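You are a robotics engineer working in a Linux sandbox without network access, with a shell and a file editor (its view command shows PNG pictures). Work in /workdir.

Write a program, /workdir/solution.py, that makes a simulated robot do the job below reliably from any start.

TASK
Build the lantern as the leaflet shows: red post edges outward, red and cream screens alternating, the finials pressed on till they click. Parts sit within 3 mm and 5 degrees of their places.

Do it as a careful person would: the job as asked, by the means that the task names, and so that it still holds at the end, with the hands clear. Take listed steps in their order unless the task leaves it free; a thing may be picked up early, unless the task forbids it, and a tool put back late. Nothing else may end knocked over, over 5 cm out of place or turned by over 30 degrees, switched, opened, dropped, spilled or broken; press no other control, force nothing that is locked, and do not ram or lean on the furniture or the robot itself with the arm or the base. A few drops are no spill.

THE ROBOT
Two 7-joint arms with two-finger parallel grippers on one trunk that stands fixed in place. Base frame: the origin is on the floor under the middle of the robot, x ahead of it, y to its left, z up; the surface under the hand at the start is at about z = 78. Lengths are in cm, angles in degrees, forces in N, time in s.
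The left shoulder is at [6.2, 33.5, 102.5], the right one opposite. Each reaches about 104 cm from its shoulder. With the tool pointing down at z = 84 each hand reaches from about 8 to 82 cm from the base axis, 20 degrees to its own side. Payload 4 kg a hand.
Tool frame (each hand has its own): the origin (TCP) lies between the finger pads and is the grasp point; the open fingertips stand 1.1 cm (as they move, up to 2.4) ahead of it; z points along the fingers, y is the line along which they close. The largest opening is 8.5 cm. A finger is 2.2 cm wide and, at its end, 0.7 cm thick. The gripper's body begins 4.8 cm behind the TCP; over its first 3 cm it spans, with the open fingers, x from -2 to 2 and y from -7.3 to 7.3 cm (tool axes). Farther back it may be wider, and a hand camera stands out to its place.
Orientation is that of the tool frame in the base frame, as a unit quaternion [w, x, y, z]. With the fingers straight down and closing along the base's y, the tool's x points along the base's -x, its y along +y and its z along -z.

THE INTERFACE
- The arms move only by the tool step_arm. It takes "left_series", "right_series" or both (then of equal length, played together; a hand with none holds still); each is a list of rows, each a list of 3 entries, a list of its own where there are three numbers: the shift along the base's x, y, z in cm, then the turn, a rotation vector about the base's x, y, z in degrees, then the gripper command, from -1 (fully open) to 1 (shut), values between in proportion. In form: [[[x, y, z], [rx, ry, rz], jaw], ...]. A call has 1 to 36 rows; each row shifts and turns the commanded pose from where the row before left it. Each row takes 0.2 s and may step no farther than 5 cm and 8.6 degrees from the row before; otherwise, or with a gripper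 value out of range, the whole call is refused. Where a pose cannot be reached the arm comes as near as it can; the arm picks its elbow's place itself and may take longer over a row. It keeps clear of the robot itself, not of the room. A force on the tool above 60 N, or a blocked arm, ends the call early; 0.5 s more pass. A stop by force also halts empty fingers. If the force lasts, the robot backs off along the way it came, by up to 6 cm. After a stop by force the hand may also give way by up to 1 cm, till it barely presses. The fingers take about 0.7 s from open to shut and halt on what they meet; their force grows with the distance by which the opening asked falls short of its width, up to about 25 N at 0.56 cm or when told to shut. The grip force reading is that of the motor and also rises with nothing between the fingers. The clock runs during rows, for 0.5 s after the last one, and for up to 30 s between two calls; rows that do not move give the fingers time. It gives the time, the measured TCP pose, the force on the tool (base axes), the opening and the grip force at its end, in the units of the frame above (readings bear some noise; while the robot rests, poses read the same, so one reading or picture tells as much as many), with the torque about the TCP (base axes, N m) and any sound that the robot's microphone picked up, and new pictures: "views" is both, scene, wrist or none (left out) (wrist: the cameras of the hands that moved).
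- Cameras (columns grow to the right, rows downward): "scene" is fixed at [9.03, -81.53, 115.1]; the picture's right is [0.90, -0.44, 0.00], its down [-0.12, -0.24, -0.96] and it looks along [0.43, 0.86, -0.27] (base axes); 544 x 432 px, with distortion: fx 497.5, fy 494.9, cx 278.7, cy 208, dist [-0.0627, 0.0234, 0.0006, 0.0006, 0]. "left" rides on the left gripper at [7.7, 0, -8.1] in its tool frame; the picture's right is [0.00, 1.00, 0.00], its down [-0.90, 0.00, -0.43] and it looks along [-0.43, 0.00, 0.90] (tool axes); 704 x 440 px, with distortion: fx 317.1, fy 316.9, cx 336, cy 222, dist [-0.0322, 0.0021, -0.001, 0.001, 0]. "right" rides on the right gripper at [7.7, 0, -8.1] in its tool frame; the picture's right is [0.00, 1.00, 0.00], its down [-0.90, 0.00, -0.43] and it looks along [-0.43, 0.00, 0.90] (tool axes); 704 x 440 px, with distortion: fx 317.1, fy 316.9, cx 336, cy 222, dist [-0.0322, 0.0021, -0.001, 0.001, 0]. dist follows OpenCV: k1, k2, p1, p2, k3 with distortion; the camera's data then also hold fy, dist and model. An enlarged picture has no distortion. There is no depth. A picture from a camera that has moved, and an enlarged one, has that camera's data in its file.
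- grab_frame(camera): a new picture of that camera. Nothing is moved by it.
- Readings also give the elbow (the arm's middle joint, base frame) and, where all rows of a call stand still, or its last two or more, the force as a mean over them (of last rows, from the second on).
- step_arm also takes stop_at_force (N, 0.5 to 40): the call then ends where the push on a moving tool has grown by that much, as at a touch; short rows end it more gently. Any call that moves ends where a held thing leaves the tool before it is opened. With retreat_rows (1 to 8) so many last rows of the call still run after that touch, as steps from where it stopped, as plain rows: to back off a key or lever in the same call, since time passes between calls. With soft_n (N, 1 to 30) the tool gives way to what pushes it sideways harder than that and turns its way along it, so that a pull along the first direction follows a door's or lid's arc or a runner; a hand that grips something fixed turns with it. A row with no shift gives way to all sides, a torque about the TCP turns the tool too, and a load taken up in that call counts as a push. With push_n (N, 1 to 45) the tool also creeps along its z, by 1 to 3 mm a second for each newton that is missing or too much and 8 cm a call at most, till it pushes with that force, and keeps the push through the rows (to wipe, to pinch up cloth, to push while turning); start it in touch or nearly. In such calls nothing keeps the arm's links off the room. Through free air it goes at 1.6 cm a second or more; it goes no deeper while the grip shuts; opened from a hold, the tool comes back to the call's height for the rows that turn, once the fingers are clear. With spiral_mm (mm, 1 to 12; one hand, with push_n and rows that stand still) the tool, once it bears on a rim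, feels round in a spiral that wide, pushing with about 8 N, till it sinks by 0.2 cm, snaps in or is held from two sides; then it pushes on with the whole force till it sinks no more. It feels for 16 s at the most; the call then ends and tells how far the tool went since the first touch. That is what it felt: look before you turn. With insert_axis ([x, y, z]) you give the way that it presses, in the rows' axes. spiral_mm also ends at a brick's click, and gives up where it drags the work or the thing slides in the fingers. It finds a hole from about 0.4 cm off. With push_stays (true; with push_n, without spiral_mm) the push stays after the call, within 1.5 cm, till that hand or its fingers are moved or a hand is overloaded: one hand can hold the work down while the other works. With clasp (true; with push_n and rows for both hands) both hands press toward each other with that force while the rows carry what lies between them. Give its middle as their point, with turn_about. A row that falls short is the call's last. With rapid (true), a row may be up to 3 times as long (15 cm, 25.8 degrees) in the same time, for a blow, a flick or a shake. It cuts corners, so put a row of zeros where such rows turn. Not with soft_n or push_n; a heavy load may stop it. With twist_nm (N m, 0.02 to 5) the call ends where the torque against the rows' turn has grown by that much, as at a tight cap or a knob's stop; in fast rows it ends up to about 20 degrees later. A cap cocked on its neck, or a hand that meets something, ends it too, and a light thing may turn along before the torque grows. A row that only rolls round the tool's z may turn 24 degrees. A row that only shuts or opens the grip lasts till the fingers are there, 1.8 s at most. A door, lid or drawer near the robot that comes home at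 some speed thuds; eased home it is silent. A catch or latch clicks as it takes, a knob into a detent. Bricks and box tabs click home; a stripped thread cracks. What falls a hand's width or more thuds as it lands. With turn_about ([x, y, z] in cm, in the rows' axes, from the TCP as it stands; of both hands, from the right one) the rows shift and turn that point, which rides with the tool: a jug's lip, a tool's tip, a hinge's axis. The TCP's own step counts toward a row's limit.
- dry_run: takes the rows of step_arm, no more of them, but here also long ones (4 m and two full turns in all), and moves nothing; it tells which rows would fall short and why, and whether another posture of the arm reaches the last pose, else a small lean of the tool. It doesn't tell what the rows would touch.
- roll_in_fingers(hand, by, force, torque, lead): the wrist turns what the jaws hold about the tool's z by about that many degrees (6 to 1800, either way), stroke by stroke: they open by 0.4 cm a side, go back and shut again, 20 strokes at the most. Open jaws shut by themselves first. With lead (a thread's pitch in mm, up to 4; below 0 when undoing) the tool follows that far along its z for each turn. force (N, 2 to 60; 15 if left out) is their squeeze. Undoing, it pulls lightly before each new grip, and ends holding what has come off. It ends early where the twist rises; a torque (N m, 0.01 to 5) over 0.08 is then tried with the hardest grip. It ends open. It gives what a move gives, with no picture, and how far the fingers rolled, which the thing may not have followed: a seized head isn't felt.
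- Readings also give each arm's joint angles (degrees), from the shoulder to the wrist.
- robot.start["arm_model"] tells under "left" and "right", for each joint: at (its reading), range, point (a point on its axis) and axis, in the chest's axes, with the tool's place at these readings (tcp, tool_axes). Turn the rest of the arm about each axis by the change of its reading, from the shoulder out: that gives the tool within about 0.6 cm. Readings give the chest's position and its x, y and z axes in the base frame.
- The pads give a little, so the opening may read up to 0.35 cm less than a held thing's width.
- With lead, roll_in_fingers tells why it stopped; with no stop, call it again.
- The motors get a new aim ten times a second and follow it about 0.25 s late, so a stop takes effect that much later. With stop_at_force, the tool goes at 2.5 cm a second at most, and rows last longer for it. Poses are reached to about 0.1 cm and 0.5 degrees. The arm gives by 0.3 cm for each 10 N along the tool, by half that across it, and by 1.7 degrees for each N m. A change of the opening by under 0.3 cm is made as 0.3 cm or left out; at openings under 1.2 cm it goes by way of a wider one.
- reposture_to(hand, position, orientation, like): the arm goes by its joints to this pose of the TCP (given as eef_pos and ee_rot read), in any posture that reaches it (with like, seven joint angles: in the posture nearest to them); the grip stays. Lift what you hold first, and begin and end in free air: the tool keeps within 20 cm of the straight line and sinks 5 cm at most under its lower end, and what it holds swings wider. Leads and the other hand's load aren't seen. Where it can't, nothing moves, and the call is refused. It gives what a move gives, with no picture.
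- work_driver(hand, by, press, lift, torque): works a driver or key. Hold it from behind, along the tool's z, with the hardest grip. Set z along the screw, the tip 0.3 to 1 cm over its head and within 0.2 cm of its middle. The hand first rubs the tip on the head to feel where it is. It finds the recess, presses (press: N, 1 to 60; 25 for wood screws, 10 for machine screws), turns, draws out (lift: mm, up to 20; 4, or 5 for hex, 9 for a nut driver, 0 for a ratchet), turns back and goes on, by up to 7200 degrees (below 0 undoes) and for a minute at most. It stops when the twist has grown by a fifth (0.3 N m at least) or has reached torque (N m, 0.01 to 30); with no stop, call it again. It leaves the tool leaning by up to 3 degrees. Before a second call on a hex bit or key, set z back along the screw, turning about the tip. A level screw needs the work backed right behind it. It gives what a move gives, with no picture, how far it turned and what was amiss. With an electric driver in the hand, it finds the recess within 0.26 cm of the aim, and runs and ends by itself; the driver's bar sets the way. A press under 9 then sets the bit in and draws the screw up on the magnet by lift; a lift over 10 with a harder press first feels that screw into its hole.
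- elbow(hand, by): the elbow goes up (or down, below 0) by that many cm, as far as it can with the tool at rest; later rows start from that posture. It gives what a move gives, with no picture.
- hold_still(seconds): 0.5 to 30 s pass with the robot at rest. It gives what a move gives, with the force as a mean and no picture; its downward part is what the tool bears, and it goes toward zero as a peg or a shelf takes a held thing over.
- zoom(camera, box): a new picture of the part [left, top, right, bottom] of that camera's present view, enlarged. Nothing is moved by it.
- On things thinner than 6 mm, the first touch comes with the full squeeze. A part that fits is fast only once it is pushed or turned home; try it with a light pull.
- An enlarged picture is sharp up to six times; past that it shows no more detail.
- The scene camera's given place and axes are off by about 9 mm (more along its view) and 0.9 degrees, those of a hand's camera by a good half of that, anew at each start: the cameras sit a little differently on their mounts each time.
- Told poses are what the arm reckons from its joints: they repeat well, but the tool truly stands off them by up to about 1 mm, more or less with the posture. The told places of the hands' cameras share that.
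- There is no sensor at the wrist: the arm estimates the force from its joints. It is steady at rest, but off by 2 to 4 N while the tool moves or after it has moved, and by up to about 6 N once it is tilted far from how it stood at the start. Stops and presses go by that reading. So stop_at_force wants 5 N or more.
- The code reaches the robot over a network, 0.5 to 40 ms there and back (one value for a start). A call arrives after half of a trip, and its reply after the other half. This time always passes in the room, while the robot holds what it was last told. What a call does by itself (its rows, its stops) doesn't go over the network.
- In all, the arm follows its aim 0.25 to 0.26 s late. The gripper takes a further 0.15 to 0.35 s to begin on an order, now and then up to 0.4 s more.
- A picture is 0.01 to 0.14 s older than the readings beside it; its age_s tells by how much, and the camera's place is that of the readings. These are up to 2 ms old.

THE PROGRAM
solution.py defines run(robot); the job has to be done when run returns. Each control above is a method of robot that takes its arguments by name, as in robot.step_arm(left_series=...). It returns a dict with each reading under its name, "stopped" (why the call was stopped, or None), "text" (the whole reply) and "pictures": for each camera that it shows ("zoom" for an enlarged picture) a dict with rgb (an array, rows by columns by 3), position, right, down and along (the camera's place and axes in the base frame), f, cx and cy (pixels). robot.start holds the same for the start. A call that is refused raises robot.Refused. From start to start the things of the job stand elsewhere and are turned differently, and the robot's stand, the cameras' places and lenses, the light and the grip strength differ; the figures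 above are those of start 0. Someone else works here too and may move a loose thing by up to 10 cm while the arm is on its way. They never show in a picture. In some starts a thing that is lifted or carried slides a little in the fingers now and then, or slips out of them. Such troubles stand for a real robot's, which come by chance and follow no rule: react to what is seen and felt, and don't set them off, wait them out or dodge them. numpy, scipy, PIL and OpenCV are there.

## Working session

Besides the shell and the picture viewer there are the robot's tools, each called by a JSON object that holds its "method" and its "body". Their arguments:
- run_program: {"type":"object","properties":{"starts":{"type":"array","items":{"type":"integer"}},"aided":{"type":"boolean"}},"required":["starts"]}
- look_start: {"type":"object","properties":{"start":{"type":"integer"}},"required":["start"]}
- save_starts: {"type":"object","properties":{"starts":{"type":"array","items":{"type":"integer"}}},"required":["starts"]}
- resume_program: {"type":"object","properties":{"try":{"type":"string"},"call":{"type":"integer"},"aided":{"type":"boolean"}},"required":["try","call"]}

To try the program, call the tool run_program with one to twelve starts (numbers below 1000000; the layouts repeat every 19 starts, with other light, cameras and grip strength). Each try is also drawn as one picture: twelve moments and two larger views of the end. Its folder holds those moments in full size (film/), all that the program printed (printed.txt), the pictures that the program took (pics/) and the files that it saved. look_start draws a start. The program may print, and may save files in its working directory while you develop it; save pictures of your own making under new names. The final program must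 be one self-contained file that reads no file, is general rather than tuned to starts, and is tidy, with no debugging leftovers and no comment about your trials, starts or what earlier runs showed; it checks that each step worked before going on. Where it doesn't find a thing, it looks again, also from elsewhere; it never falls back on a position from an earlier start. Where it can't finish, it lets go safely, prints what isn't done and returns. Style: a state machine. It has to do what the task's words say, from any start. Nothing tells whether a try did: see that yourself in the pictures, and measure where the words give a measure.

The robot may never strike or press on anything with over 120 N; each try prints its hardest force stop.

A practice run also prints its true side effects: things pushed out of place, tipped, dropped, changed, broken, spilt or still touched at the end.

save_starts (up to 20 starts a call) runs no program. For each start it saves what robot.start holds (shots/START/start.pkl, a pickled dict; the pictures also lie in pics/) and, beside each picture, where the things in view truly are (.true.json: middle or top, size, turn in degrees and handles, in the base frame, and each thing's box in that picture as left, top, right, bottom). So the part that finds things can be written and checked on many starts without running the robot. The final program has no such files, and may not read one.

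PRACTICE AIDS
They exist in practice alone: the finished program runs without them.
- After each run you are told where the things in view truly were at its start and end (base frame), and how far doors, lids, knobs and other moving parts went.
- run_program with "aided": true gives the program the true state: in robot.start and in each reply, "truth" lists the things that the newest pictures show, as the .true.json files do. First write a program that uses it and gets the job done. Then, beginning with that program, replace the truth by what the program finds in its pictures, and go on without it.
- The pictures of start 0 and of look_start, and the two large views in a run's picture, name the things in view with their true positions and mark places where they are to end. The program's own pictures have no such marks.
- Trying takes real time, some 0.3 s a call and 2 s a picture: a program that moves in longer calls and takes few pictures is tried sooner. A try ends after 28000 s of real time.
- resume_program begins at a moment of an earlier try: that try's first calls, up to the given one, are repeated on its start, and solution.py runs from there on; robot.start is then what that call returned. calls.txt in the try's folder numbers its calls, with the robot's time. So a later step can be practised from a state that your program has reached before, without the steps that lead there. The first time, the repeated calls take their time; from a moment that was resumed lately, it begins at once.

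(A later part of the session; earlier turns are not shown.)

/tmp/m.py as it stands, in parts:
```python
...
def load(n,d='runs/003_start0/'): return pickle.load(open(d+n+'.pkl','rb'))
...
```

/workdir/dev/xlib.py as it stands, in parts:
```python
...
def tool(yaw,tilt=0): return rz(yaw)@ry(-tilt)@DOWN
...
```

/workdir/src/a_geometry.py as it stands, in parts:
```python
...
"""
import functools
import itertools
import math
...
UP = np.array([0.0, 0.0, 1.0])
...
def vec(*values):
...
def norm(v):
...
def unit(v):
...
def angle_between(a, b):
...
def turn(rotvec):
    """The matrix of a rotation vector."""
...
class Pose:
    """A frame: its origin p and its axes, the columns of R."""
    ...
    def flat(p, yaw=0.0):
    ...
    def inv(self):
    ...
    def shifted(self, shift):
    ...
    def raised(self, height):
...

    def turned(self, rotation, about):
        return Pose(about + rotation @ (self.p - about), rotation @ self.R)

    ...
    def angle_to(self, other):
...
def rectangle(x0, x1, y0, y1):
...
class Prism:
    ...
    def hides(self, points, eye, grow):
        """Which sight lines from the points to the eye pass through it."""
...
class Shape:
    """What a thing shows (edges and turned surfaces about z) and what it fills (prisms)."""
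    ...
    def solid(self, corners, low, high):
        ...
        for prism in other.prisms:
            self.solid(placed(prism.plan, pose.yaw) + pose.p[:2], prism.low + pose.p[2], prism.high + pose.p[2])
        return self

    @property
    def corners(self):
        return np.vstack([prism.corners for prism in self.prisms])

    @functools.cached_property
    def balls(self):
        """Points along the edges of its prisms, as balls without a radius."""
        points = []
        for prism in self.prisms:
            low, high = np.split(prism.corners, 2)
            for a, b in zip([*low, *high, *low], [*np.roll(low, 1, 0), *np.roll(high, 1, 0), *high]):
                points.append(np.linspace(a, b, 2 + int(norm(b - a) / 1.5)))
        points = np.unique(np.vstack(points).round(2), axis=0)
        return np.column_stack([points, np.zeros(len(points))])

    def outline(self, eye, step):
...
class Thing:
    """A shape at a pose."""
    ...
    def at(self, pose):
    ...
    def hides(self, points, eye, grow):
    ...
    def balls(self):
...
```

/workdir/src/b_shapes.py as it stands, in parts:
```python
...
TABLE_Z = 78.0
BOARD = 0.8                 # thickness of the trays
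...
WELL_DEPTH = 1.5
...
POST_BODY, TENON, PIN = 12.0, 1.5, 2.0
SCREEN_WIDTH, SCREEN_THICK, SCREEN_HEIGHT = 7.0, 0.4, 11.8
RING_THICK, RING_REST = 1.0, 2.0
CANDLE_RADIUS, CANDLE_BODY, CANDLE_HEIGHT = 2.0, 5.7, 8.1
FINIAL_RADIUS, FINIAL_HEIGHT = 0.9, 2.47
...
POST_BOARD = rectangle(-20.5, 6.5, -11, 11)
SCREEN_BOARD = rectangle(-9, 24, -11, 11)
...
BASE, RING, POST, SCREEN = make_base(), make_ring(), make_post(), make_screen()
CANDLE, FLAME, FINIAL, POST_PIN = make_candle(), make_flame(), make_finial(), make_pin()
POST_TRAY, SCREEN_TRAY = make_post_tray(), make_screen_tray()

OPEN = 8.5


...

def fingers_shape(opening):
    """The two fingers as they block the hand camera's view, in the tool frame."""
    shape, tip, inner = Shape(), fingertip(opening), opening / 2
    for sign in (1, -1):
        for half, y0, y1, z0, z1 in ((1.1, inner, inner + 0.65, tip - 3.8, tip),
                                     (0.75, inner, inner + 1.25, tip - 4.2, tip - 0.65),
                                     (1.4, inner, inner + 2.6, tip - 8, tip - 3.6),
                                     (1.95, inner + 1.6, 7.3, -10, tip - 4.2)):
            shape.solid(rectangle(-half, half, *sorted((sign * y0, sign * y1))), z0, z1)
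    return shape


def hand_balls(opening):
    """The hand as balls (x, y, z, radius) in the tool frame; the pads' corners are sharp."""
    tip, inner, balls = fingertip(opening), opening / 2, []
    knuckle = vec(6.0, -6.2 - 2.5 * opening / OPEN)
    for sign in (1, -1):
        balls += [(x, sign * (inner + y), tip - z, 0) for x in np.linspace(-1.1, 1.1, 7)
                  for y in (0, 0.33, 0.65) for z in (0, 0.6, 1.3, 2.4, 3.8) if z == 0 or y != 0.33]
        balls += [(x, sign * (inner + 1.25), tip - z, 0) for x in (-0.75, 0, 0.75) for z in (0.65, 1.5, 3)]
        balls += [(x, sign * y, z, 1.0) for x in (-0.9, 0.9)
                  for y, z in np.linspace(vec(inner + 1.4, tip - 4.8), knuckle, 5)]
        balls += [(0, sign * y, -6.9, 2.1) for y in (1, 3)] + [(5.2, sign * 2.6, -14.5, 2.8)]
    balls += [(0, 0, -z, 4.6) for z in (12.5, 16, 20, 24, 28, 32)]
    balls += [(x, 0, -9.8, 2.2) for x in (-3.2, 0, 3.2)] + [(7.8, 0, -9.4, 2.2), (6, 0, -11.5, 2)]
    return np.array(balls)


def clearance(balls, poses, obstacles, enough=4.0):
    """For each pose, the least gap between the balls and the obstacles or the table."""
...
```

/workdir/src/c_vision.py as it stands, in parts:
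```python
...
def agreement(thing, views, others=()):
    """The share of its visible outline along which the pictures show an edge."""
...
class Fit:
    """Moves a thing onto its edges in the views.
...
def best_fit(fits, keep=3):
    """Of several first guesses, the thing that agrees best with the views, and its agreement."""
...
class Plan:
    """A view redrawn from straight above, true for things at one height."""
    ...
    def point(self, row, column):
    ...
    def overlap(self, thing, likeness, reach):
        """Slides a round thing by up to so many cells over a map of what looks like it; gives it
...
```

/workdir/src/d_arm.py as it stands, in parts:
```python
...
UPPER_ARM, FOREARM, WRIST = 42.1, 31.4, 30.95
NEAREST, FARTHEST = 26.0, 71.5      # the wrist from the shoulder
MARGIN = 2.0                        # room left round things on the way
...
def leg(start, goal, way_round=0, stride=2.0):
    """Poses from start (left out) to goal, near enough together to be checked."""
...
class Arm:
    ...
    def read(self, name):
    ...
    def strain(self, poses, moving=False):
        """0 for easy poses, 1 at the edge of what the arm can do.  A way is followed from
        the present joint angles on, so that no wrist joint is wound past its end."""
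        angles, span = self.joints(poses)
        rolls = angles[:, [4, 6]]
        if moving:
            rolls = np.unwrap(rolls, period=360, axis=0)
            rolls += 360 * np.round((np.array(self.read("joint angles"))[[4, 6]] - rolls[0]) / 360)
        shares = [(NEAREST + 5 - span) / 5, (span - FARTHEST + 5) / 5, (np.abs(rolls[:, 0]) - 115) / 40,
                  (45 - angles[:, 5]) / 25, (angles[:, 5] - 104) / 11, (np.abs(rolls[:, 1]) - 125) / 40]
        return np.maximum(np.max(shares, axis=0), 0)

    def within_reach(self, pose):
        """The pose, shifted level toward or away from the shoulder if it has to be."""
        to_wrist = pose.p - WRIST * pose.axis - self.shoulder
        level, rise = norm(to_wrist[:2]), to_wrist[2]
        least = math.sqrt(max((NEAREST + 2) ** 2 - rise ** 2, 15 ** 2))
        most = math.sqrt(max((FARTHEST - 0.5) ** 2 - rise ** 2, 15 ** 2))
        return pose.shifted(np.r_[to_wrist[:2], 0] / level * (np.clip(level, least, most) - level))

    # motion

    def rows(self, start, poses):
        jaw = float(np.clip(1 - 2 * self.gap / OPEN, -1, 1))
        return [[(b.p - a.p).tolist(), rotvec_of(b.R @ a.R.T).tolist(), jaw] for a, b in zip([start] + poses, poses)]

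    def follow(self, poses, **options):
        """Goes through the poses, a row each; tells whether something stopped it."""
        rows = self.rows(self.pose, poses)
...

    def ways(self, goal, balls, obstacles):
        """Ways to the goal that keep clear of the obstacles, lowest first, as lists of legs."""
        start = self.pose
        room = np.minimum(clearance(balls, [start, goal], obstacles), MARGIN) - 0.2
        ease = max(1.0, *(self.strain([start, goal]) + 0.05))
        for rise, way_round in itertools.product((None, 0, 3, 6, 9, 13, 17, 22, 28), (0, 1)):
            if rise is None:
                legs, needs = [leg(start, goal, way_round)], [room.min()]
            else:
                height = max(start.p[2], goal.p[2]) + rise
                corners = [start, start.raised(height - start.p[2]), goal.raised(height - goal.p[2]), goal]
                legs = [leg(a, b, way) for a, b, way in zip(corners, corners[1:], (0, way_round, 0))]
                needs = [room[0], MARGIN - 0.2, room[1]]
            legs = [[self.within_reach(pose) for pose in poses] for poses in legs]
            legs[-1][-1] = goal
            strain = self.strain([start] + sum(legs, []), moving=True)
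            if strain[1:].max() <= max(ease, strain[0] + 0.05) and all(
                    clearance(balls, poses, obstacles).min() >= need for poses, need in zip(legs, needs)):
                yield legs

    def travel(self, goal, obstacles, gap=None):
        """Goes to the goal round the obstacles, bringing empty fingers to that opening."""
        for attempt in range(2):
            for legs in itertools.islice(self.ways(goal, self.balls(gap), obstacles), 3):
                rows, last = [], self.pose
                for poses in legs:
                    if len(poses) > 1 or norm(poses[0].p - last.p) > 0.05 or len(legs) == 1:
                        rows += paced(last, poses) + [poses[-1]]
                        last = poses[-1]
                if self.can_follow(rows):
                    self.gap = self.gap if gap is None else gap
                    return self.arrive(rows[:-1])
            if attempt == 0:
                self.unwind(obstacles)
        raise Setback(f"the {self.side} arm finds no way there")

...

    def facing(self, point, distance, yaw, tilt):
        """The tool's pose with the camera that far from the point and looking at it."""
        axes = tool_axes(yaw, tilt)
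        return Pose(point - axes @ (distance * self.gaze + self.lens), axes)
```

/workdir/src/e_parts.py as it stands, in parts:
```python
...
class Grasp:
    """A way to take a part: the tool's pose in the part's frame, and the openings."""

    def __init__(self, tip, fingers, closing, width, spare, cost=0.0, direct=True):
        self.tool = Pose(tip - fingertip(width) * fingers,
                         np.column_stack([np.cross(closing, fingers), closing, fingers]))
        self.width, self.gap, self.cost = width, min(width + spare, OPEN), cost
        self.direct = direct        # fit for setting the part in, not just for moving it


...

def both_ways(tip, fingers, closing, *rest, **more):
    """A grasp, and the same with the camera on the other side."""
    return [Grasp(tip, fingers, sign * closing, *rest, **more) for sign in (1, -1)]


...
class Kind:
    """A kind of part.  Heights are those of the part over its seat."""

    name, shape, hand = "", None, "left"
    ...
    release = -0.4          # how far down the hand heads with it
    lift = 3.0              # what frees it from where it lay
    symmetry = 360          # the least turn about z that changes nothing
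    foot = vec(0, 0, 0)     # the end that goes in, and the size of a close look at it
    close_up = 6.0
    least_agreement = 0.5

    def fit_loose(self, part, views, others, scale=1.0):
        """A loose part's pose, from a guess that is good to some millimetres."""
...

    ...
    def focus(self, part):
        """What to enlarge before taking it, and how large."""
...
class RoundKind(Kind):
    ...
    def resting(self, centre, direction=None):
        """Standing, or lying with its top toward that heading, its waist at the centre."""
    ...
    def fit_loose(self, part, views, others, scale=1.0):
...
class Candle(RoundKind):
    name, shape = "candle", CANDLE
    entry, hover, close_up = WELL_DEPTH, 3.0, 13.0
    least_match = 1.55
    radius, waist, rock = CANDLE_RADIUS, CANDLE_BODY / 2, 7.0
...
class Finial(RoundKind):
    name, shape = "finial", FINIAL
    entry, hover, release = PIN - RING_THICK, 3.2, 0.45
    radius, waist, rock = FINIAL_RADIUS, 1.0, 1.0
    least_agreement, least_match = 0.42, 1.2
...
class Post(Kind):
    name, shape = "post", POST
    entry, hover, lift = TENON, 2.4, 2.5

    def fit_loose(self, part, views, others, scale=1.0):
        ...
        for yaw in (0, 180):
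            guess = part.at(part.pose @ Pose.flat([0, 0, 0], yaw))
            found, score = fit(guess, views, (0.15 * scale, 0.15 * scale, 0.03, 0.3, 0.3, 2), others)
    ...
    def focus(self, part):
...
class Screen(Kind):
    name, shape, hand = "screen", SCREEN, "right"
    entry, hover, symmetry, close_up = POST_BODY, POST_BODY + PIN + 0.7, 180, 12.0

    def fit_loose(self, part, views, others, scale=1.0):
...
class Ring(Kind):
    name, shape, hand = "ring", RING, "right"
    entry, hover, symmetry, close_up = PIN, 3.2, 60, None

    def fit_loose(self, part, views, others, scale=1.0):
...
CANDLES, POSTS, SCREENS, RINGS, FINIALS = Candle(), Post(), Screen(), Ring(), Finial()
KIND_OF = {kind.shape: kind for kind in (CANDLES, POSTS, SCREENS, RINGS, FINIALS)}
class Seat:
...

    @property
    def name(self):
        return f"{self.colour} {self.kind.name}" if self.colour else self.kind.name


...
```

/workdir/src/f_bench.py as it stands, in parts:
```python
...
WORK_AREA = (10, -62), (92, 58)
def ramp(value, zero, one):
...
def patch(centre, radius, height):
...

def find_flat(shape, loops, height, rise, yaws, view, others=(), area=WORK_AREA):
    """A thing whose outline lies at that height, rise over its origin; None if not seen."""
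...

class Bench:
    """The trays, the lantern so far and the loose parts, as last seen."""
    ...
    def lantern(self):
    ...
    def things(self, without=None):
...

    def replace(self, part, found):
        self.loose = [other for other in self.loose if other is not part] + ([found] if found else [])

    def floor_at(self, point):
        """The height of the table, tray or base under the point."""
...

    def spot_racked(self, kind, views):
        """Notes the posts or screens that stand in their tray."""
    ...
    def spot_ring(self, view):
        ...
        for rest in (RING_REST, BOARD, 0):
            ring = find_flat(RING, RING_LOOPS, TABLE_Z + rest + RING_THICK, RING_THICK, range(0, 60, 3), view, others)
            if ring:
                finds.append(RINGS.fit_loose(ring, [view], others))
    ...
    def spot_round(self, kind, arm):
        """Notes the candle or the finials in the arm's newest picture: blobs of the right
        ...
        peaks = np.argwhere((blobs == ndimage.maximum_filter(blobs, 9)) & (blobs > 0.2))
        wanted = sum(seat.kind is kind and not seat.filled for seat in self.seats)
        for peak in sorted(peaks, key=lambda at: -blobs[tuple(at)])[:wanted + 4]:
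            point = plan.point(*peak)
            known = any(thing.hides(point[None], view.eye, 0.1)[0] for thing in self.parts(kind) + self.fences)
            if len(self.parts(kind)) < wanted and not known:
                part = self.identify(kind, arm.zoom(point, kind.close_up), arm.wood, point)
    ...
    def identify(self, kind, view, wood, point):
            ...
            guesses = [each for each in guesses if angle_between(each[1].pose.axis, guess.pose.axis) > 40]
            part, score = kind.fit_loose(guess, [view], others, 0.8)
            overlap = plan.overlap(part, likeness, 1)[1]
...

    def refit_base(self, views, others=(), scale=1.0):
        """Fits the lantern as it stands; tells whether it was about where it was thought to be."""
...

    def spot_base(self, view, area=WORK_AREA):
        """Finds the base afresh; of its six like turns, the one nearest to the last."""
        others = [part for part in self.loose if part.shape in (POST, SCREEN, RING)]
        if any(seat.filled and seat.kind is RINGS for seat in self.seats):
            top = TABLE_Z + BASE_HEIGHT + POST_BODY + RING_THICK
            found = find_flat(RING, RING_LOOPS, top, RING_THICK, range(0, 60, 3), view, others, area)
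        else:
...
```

{"method": "run_program", "body": {"starts": [0]}}

```text
start 0: the program ran to its end; ended at 31 s after 23 calls; force stops 0; side effects: none; picture: runs/009_start0/film.png
truly, at the start (base frame, cm): lantern base middle [44.6, -2.9, 79.3], turned 13.0 degrees; battery candle middle [39.5, 8.4, 80.0], turned -16.0 degrees; top ring middle [40.1, -27.8, 80.5], turned -95.0 degrees; lantern post middle [48.0, 32.1, 86.7], turned -90.0 degrees; lantern screen middle [52.1, -34.0, 84.7], turned -95.0 degrees; lantern post middle [48.0, 25.1, 86.7], turned -90.0 degrees; lantern screen middle [52.9, -23.6, 84.7], turned -95.0 degrees; lantern post middle [48.0, 18.1, 86.7], turned -90.0 degrees; lantern screen middle [57.4, -24.0, 84.7], turned -95.0 degrees; lantern post middle [55.0, 32.1, 86.7], turned -90.0 degrees; lantern screen middle [56.6, -34.3, 84.7], turned -95.0 degrees; lantern post middle [55.0, 25.1, 86.7], turned -90.0 degrees; lantern screen middle [61.1, -34.7, 84.7], turned -95.0 degrees; lantern post middle [55.0, 18.1, 86.7], turned -90.0 degrees; lantern screen middle [61.9, -24.3, 84.7], turned -95.0 degrees; brass finial middle [32.2, 19.0, 79.7], turned -72.0 degrees
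truly, at the end (base frame, cm): lantern base middle [44.6, -2.9, 79.3], turned 13.0 degrees; battery candle middle [39.5, 8.4, 80.0], turned -16.0 degrees; top ring middle [40.1, -27.8, 80.5], turned -95.0 degrees; lantern post middle [48.0, 32.1, 86.7], turned -90.0 degrees; lantern screen middle [52.1, -34.0, 84.7], turned -95.0 degrees; lantern post middle [48.0, 25.1, 86.7], turned -90.0 degrees; lantern screen middle [52.9, -23.6, 84.7], turned -95.0 degrees; lantern post middle [48.0, 18.1, 86.7], turned -90.0 degrees; lantern screen middle [57.4, -24.0, 84.7], turned -95.0 degrees; lantern post middle [55.0, 32.1, 86.7], turned -90.0 degrees; lantern screen middle [56.6, -34.3, 84.7], turned -95.0 degrees; lantern post middle [55.0, 25.1, 86.7], turned -90.0 degrees; lantern screen middle [61.1, -34.7, 84.7], turned -95.0 degrees; lantern post middle [55.0, 18.1, 86.7], turned -90.0 degrees; lantern screen middle [61.9, -24.3, 84.7], turned -95.0 degrees; brass finial middle [32.2, 19.0, 79.7], turned -72.0 degrees
grab [] taken
zoom []
dry [] every row is in reach
-20 [24.3, 33.2, -26.9, 67.2, 14.4, 82.5, 150.7] [27.1, 24.21, 137.78] [4.6990e+01 3.0000e-02 1.0305e+02] -19.9 0.2 7.4
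-30 [23.1, 33.9, -29.5, 66.9, 15.9, 83.1, 160.0] [27.59, 24.5, 137.6] [4.702e+01 1.000e-02 1.030e+02] -30.2 0.3 8.5
-40 [22.5, 34.5, -31.7, 66.6, 17.6, 83.7, 168.4] [27.99, 24.6, 137.28] [ 4.6950e+01 -3.0000e-02  1.0294e+02] -39.9 0.4 9.6
-50 [18.3, 36.0, -39.9, 66.8, 22.2, 84.3, 175.4] [29.39, 26.0, 136.79] [ 47.06  -0.   103.05] -50.1 0.2 10.7
-60 [10.4, 43.0, -62.2, 66.6, 37.2, 89.8, 175.4] [34.0, 28.81, 133.61] [4.6980e+01 5.0000e-02 1.0305e+02] -60.1 0.2 11.8
-70 [7.1, 53.2, -84.2, 66.4, 53.8, 99.4, 174.9] [39.19, 30.01, 128.2] [ 4.6990e+01 -3.0000e-02  1.0296e+02] -69.6 0.4 12.9
0 [8.9, 46.5, -69.7, 66.0, 42.7, 93.0, 112.1] [35.88, 29.31, 131.9] [ 4.7010e+01 -3.0000e-02  1.0294e+02] -0.1 0.3 15.6
140 [19.4, 35.5, -37.4, 66.9, 20.6, 83.9, -13.4] [28.99, 25.61, 136.91] [ 4.7000e+01 -5.0000e-02  1.0294e+02] 139.8 0.4 20.1
290 [36.9, 31.1, -3.2, 67.5, 1.5, 81.7, -150.1] [23.71, 20.4, 138.52] [ 4.6940e+01 -7.0000e-02  1.0294e+02] -69.8 0.4 24.8
310 [39.4, 30.5, 1.6, 68.2, -1.0, 81.1, -168.1] [22.9, 19.81, 138.71] [4.7030e+01 9.0000e-02 1.0296e+02] -49.7 0.4 26.3
320 [43.2, 30.9, 8.0, 67.5, -3.9, 82.1, -175.5] [22.21, 18.5, 138.49] [ 4.6970e+01 -2.0000e-02  1.0306e+02] -40.3 0.5 27.4
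330 [57.1, 32.6, 34.1, 68.9, -17.8, 83.2, -175.5] [19.01, 14.1, 137.71] [4.7060e+01 3.0000e-02 1.0302e+02] -29.9 0.3 28.6
340 [67.6, 38.3, 57.8, 69.1, -31.7, 88.4, -175.1] [16.89, 8.82, 135.2] [ 4.6980e+01 -7.0000e-02  1.0301e+02] -20.3 0.3 29.7
350 [73.6, 47.3, 80.5, 69.5, -47.0, 97.0, -175.1] [15.92, 3.21, 130.6] [ 4.6970e+01 -2.0000e-02  1.0301e+02] -10.0 0.1 30.8
```

```bash
cd /workdir; python3 - <<'E'
p='src/a_geometry.py'; s=open(p).read()
s=s.replace("import functools\n","import enum\nimport functools\n")
s=s.replace('''    def turned(self, rotation, about):
        return Pose(about''','''    def backed(self, distance):
        return self.shifted(-distance * self.axis)

    def spun(self, yaw):
        """Turned about its own z."""
        return Pose(self.p, self.R @ turn([0, 0, yaw]))

    def turned(self, rotation, about):
        return Pose(about''')
s=s.replace('''    @property
    def corners(self):
        return np.vstack([prism.corners for prism in self.prisms])
''','''    @functools.cached_property
    def corners(self):
        return np.vstack([prism.corners for prism in self.prisms])
''')
open(p,'w').write(s)

p='src/b_shapes.py'; s=open(p).read()
s=s.replace("def fingers_shape(opening):","@functools.lru_cache(maxsize=64)\ndef fingers_shape(opening):").replace("def hand_balls(opening):","@functools.lru_cache(maxsize=64)\ndef hand_balls(opening):")
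s=s.replace("OPEN = 8.5\n","HAND = Shape().solid(rectangle(-5, 10, -8, 8), -36, 3)\nOPEN = 8.5\n")
open(p,'w').write(s)

p='src/d_arm.py'; s=open(p).read()
s=s.replace("NEAREST, FARTHEST = 26.0, 71.5 ","NEAREST, FARTHEST = 26.0, 73.0 ")
s=s.replace("(span - FARTHEST + 5) / 5","(span - FARTHEST + 7) / 7").replace("(np.abs(rolls[:, 1]) - 125) / 40]","(np.abs(rolls[:, 1]) - 125) / 70]")
old=s[s.index("    def within_reach"):s.index("    # motion")]
new='''    def within_reach(self, pose):
        """The pose, leaned outward if it is too far or shifted outward if it is too near."""
        to_wrist = pose.p - WRIST * pose.axis - self.shoulder
        if norm(to_wrist) > FARTHEST - 1:
            outward = pose.p - self.shoulder
            cosine = (outward @ outward + WRIST ** 2 - (FARTHEST - 1) ** 2) / (2 * norm(outward) * WRIST)
            lean = angle_between(pose.axis, outward) - math.degrees(math.acos(min(cosine, 1)))
            return pose.turned(turn(unit(np.cross(pose.axis, outward)) * lean), pose.p)
        level = norm(to_wrist[:2])
        least = math.sqrt(max((NEAREST + 2) ** 2 - to_wrist[2] ** 2, 15 ** 2))
        return pose.shifted(np.r_[to_wrist[:2], 0] / level * max(least - level, 0))

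'''
s=s.replace(old,new)
old=s[s.index("    def ways("):s.index("    def travel(")]
new='''    def ways(self, goal, balls, obstacles):
        """Ways to the goal that keep clear of the obstacles, lowest first, as lists of legs."""
        start = self.pose
        room = np.minimum(clearance(balls, [start, goal], obstacles), MARGIN) - 0.2
        ease = max(1.0, *(self.strain([start, goal]) + 0.05))
        for rise, way_round in itertools.product((None, 0, 3, 6, 9, 13, 17, 22, 28), (0, 1)):
            if rise is None:
                legs = [leg(start, goal, way_round)]
                from_ends = np.array([[norm(pose.p - end.p) for end in (start, goal)] for pose in legs[0]])
                needs = [np.minimum((room + 0.3 * from_ends).min(1), MARGIN - 0.2)]
            else:
                height = max(start.p[2], goal.p[2]) + rise
                corners = [start, start.raised(height - start.p[2]), goal.raised(height - goal.p[2]), goal]
                legs = [leg(a, b, way) for a, b, way in zip(corners, corners[1:], (0, way_round, 0))]
                needs = [min(room[0], 0.6), MARGIN - 0.2, min(room[1], 0.6)]
            legs = [[self.within_reach(pose) for pose in poses] for poses in legs]
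            legs[-1][-1] = goal
            strain = self.strain([start] + sum(legs, []), moving=True)
            if strain[1:].max() <= max(ease, strain[0] + 0.05) and all(
                    np.all(clearance(balls, poses, obstacles) >= need) for poses, need in zip(legs, needs)):
                yield legs

'''
s=s.replace(old,new)
s=s.replace('''    def facing(self, point''','''    def sees(self, pose, points, others):
        """The share of the points that the camera would show from that pose of the tool."""
        eye, blocks = pose @ self.lens, [Thing(fingers_shape(self.width if self.load else self.gap), pose), *others]
        if self.load:
            blocks.append(self.load.at(pose @ self.load.pose))
        seen = unit(points - eye) @ (pose.R @ self.gaze) > math.cos(math.radians(32))
        for thing in blocks:
            seen &= ~thing.hides(points, eye, 0.1 if thing not in others else -0.05)
        return seen.mean()

    def facing(self, point''')
open(p,'w').write(s)

p='src/e_parts.py'; s=open(p).read()
s=s.replace('''    lift = 3.0              # what frees it from where it lay
    symmetry = 360          # the least turn about z that changes nothing
    foot = vec(0, 0, 0)     # the end that goes in, and the size of a close look at it
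    close_up = 6.0
''','''    lift = 3.0              # what frees it from where it lay
    gate = 4.0              # how far back from a grasp the fingers are clear of it
    height = 0.0
    symmetry = 360          # the least turn about z that changes nothing
    close_up = 6.0          # the size of a close look at it
''')
s=s.replace('''    entry, hover, close_up = WELL_DEPTH, 3.0, 13.0
''','''    entry, hover, gate, height, close_up = WELL_DEPTH, 3.0, 6.0, CANDLE_HEIGHT, 13.0
''')
s=s.replace("    entry, hover, release = PIN - RING_THICK, 3.2, 0.45\n","    entry, hover, release, gate, height = PIN - RING_THICK, 2.6, 0.45, 2.8, FINIAL_HEIGHT\n")
s=s.replace("    entry, hover, lift = TENON, 2.4, 2.5\n","    entry, hover, lift, gate, height = TENON, 2.6, 2.6, 6.0, POST_BODY + PIN\n")
s=s.replace("    entry, hover, symmetry, close_up = POST_BODY, POST_BODY + PIN + 0.7, 180, 12.0\n","    entry, hover, height, symmetry, close_up = POST_BODY, POST_BODY + PIN + 0.9, SCREEN_HEIGHT, 180, 12.0\n")
s=s.replace("    entry, hover, symmetry, close_up = PIN, 3.2, 60, None\n","    entry, hover, gate, height, symmetry, close_up = PIN, 3.2, 2.5, RING_THICK, 60, None\n")
s=s.replace('''def both_ways(tip, fingers, closing, *rest, **more):
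    """A grasp, and the same with the camera on the other side."""
    return [Grasp(tip, fingers, sign * closing, *rest, **more) for sign in (1, -1)]
''','''def both_ways(tip, fingers, closing, *rest, direct=True):
    """A grasp, and the same with the camera on the other side.  To set a part in, the camera
    must not be on the side of its foot."""
    grasps = [Grasp(tip, fingers, sign * closing, *rest) for sign in (1, -1)]
    for grasp in grasps:
        grasp.direct = direct and grasp.tool.R[2, 0] > -0.3
    return grasps
''')
s=s.replace("width, spare, cost=0.0, direct=True):","width, spare, cost=0.0):").replace("        self.direct = direct        # fit","        self.direct = True          # fit")
s=s.replace("guess = part.at(part.pose @ Pose.flat([0, 0, 0], yaw))","guess = part.at(part.pose.spun(yaw))")
open(p,'w').write(s)

p='src/f_bench.py'; s=open(p).read()
old=s[s.index("def find_flat"):s.index("class Bench")]
new='''def find_flat(shape, loops, height, rise, yaws, views, others=()):
    """A thing whose outline lies at that height, rise over its origin; None if not seen."""
    matches = [Plan(view, height, *WORK_AREA, 0.33, others).match(loops, yaws) for view in views]
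    fits = [Fit(Thing(shape, pose.raised(-rise)), views, (0.5, 0.5, 0.3, 0.4, 0.4, 2), others)
            for pose, score in matches if score > 0.25]
    thing, score = best_fit(fits) if fits else (None, 0)
    return thing.at(Pose.flat([*thing.pose.p[:2], height - rise], thing.pose.yaw)) if score > 0.6 else None


'''
s=s.replace(old,new)
s=s.replace('''    def replace(self, part, found):
        self.loose = [other for other in self.loose if other is not part] + ([found] if found else [])
''','''    def lacks(self, kind):
        """How many parts of that kind are still needed and not known."""
        needed = sum(seat.kind is kind and not seat.filled for seat in self.seats)
        return needed - sum(part.shape is kind.shape for part in self.loose)
''')
s=s.replace('''    def spot_racked(self, kind, views):''','''    def spot_tray(self, side, views):
        shape, board = (POST_TRAY, POST_BOARD) if side == "left" else (SCREEN_TRAY, SCREEN_BOARD)
        tray = find_flat(shape, [board], TABLE_Z + BOARD, BOARD, range(-40, 41, 2), views, self.loose)
        if tray:
            self.trays[side] = tray
        return tray is not None

    def spot(self, kind, arm):
        """Notes the loose parts of that kind in the arm's newest picture."""
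        if isinstance(kind, RoundKind):
            self.spot_round(kind, arm)
        elif kind is RINGS:
            self.spot_ring(arm.latest)
        else:
            self.spot_tray(kind.hand, [arm.latest])
            self.spot_racked(kind, [arm.latest])

    def spot_racked(self, kind, views):''')
s=s.replace("RING_THICK, range(0, 60, 3), view, others)\n            if ring","RING_THICK, range(0, 60, 3), [view], others)\n            if ring")
s=s.replace('''        wanted = sum(seat.kind is kind and not seat.filled for seat in self.seats)
        for peak in sorted(peaks, key=lambda at: -blobs[tuple(at)])[:wanted + 4]:
''','''        for peak in sorted(peaks, key=lambda at: -blobs[tuple(at)])[:len(self.parts(kind)) + self.lacks(kind) + 3]:
''').replace("if len(self.parts(kind)) < wanted and not known:","if self.lacks(kind) > 0 and not known:")
old=s[s.index("            part, score = kind.fit_loose(guess, [view], others, 0.8)"):s.index("    def refit_base")]
new='''            finds.append(self.match_round(kind, guess, view, plan, likeness))
        match, part = max(finds, key=lambda each: each[0], default=(0, None))
        return part if match > kind.least_match else None

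    def match_round(self, kind, guess, view, plan, likeness):
        """Fits a round part; gives how well its edges, its colour and its flame bear it out."""
        others = self.things()
        part, score = kind.fit_loose(guess, [view], others, 0.8)
        flame = agreement(Thing(FLAME, part.pose), [view], [*others, part]) if kind is CANDLES else 0
        return score + plan.overlap(part, likeness, 1)[1] + flame / 2, part

    def confirm(self, part, views, wood):
        """Sees whether a loose part is still there; gives it as it now shows, or forgets it."""
        kind = KIND_OF[part.shape]
        self.loose.remove(part)
        if isinstance(kind, RoundKind):
            plan, likeness = self.likeness(kind, views[-1], wood, part.middle, 4 * kind.radius, 12)
            match, part = self.match_round(kind, part, views[-1], plan, likeness)
            there = match > kind.least_match - 0.1
        else:
            part, score = kind.fit_loose(part, views, self.things())
            there = score > kind.least_agreement
        if there:
            self.loose.append(part)
        return part if there else None

'''
s=s.replace(old,new)
s=s.replace("def spot_base(self, view, area=WORK_AREA):","def spot_base(self, view, others=()):")
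s=s.replace("others = [part for part in self.loose if part.shape in (POST, SCREEN, RING)]","others = [*others, *(part for part in self.loose if part.shape in (POST, SCREEN, RING))]")
s=s.replace("range(0, 60, 3), view, others, area)","range(0, 60, 3), [view], others)")
open(p,'w').write(s)
E
cat > src/g_plan.py <<'E'
# ------------------------------------------------------------------------- choosing poses

STAND_OFF = 7.0         # how far back from a grasp the hand looks
BARRED = 100.0          # the cost of what cannot be done
LAY_PLACES = [(x, y) for x in (-18, -14.5, -11) for y in (-8.3, -5.2, 14.5)] + [(-14.5, 1), (-14.5, 6), (-6, 15)]


def effort(arm, *series):
    """For each index, the cost of the hardest of the series' poses."""
    strain = np.max([arm.strain(poses) for poses in series], axis=0)
    return strain ** 2 + BARRED * (strain > 1)


def crowding(gaps, least, ample):
    return 2 * ramp(gaps, ample, least) + BARRED * (gaps < least)


def vantage(arm, point, distance, obstacles, tilts=(-25, -12), yaws=range(0, 360, 20)):
    """An easy pose from which the camera shows the point and what lies round it."""
    poses = [arm.within_reach(arm.facing(point, distance, yaw, tilt)) for yaw in yaws for tilt in tilts]
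    costs = effort(arm, poses) + crowding(clearance(arm.balls(), poses, obstacles), 1.0, 3.0)
    around = patch(point, 6, point[2] + 2)
    costs += [arm.pose.angle_to(pose) / 150 + 2 * (1 - arm.sees(pose, around, [])) for pose in poses]
    return poses[costs.argmin()] if costs.min() < BARRED else None


def taking_cost(arm, part, grasp, obstacles):
    kind, pick = KIND_OF[part.shape], part.pose @ grasp.tool
    way = [pick] + [arm.within_reach(pick.backed(back)) for back in (1.2, kind.gate, STAND_OFF)]
    cost = grasp.cost + effort(arm, [pick], way[-1:])[0]
    if cost >= BARRED:
        return cost
    closing = np.vstack([hand_balls(grasp.gap), hand_balls(grasp.width)])
    tight = min(clearance(closing, [pick], obstacles)[0], clearance(hand_balls(grasp.gap), way, [*obstacles, part]).min())
    roomy = clearance(hand_balls(grasp.gap), [pose.raised(0.5) for pose in way], obstacles).min()
    hidden = 1 - arm.sees(way[-1], patch(kind.focus(part)[0], 0.6, kind.focus(part)[0][2]), obstacles)
    return cost + BARRED * (tight < 0.06) + 2 * ramp(roomy, 0.6, 0) + 3 * hidden


def placings(arm, kind, goal, load, gap, obstacles):
    """The tool's poses that put a part held in that way at the goal, and their costs."""
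    poses = [goal.spun(yaw) @ load.inv() for yaw in range(0, 360, kind.symmetry)]
    low = [pose.raised(max(kind.release, 0)) for pose in poses]
    gaps = np.minimum(*(clearance(hand_balls(gap), each, obstacles)
                        for each in (low, [pose.backed(kind.gate) for pose in low])))
    return poses, effort(arm, poses, [pose.raised(kind.hover) for pose in poses]) + crowding(gaps, 0.05, 0.5)


def best_take(arm, parts, obstacles, goal=None):
    """The cost, part and grasp of the easiest take, for setting the part at the goal if one is given."""
    options = [(taking_cost(arm, part, grasp, [other for other in obstacles if other is not part]), part, grasp)
               for part in parts for grasp in KIND_OF[part.shape].grasps(part)]
    best = (BARRED, None, None)
    for cost, part, grasp in sorted(options, key=lambda option: option[0]):
        if cost >= best[0]:
            break
        if goal and grasp.direct:
            others = [other for other in obstacles if other is not part]
            cost += placings(arm, KIND_OF[part.shape], goal, grasp.tool.inv(), grasp.gap, others)[1].min()
        elif goal:
            cost += 6
        if cost < best[0]:
            best = (cost, part, grasp)
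    return best


def lay_place(arm, grasp, lying, bench, obstacles, later):
    """Where to put the round part in the hand down, so that it is easy to take among the later obstacles."""
    kind, best = KIND_OF[arm.load.shape], (BARRED, None)
    for place, direction in itertools.product(LAY_PLACES, range(0, 360, 45)):
        centre = bench.trays["left"].pose @ [*place, 0]
        centre[2] = bench.floor_at(centre) + (kind.radius if lying else kind.waist)
        part = kind.resting(centre, direction if lying else None)
        part = part if lying else part.at(part.pose.spun(direction))
        if clearance(part.balls, [Pose(0.5 * UP)], [*obstacles, *later])[0] < 0.4:
            continue
        cost = taking_cost(arm, part, grasp, obstacles)
        if cost < best[0]:
            cost += min(taking_cost(arm, part, each, later) for each in kind.grasps(part) if each.direct)
        if cost < best[0]:
            best = (cost, part)
    return best[1]


def base_place(bench, arms):
    """The nearest pose of the base in which both arms reach all of the lantern."""
    def overreach(point):
        return max(norm((point - arms[side].shoulder)[:2]) - most for side, most in (("left", 58.5), ("right", 55.0)))

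    base = bench.base
    if overreach(base.pose.p) <= 0:
        return base.pose
    edge = (bench.trays["left"].pose @ [POST_BOARD[0, 0], POST_BOARD[0, 1], 0])[0]
    poses = [base.pose.shifted(vec(x, y, 0)) for x in np.arange(0, -30, -0.5) for y in np.arange(-10, 10.1, 0.5)]
    poses = [pose for pose in poses if overreach(pose.p) < -1.2 and pose.p[0] > edge + 2]
    for pose in sorted(poses, key=lambda pose: norm(pose.p - base.pose.p)):
        way = [each.raised(0.5) for each in leg(base.pose, pose)]
        room = clearance(BASE.balls, [base.pose.raised(0.5)] + way, list(bench.trays.values()))
        if room[1:].min() >= min(room[0] - 0.05, 0.45):
            return pose
    return base.pose


E
grep -n "def clearance" -A14 src/b_shapes.py | head -3
```

```text
153:def clearance(balls, poses, obstacles, enough=4.0):
154-    """For each pose, the least gap between the balls and the obstacles or the table."""
155-    centres = np.array([pose @ balls[:, :3] for pose in poses])
```

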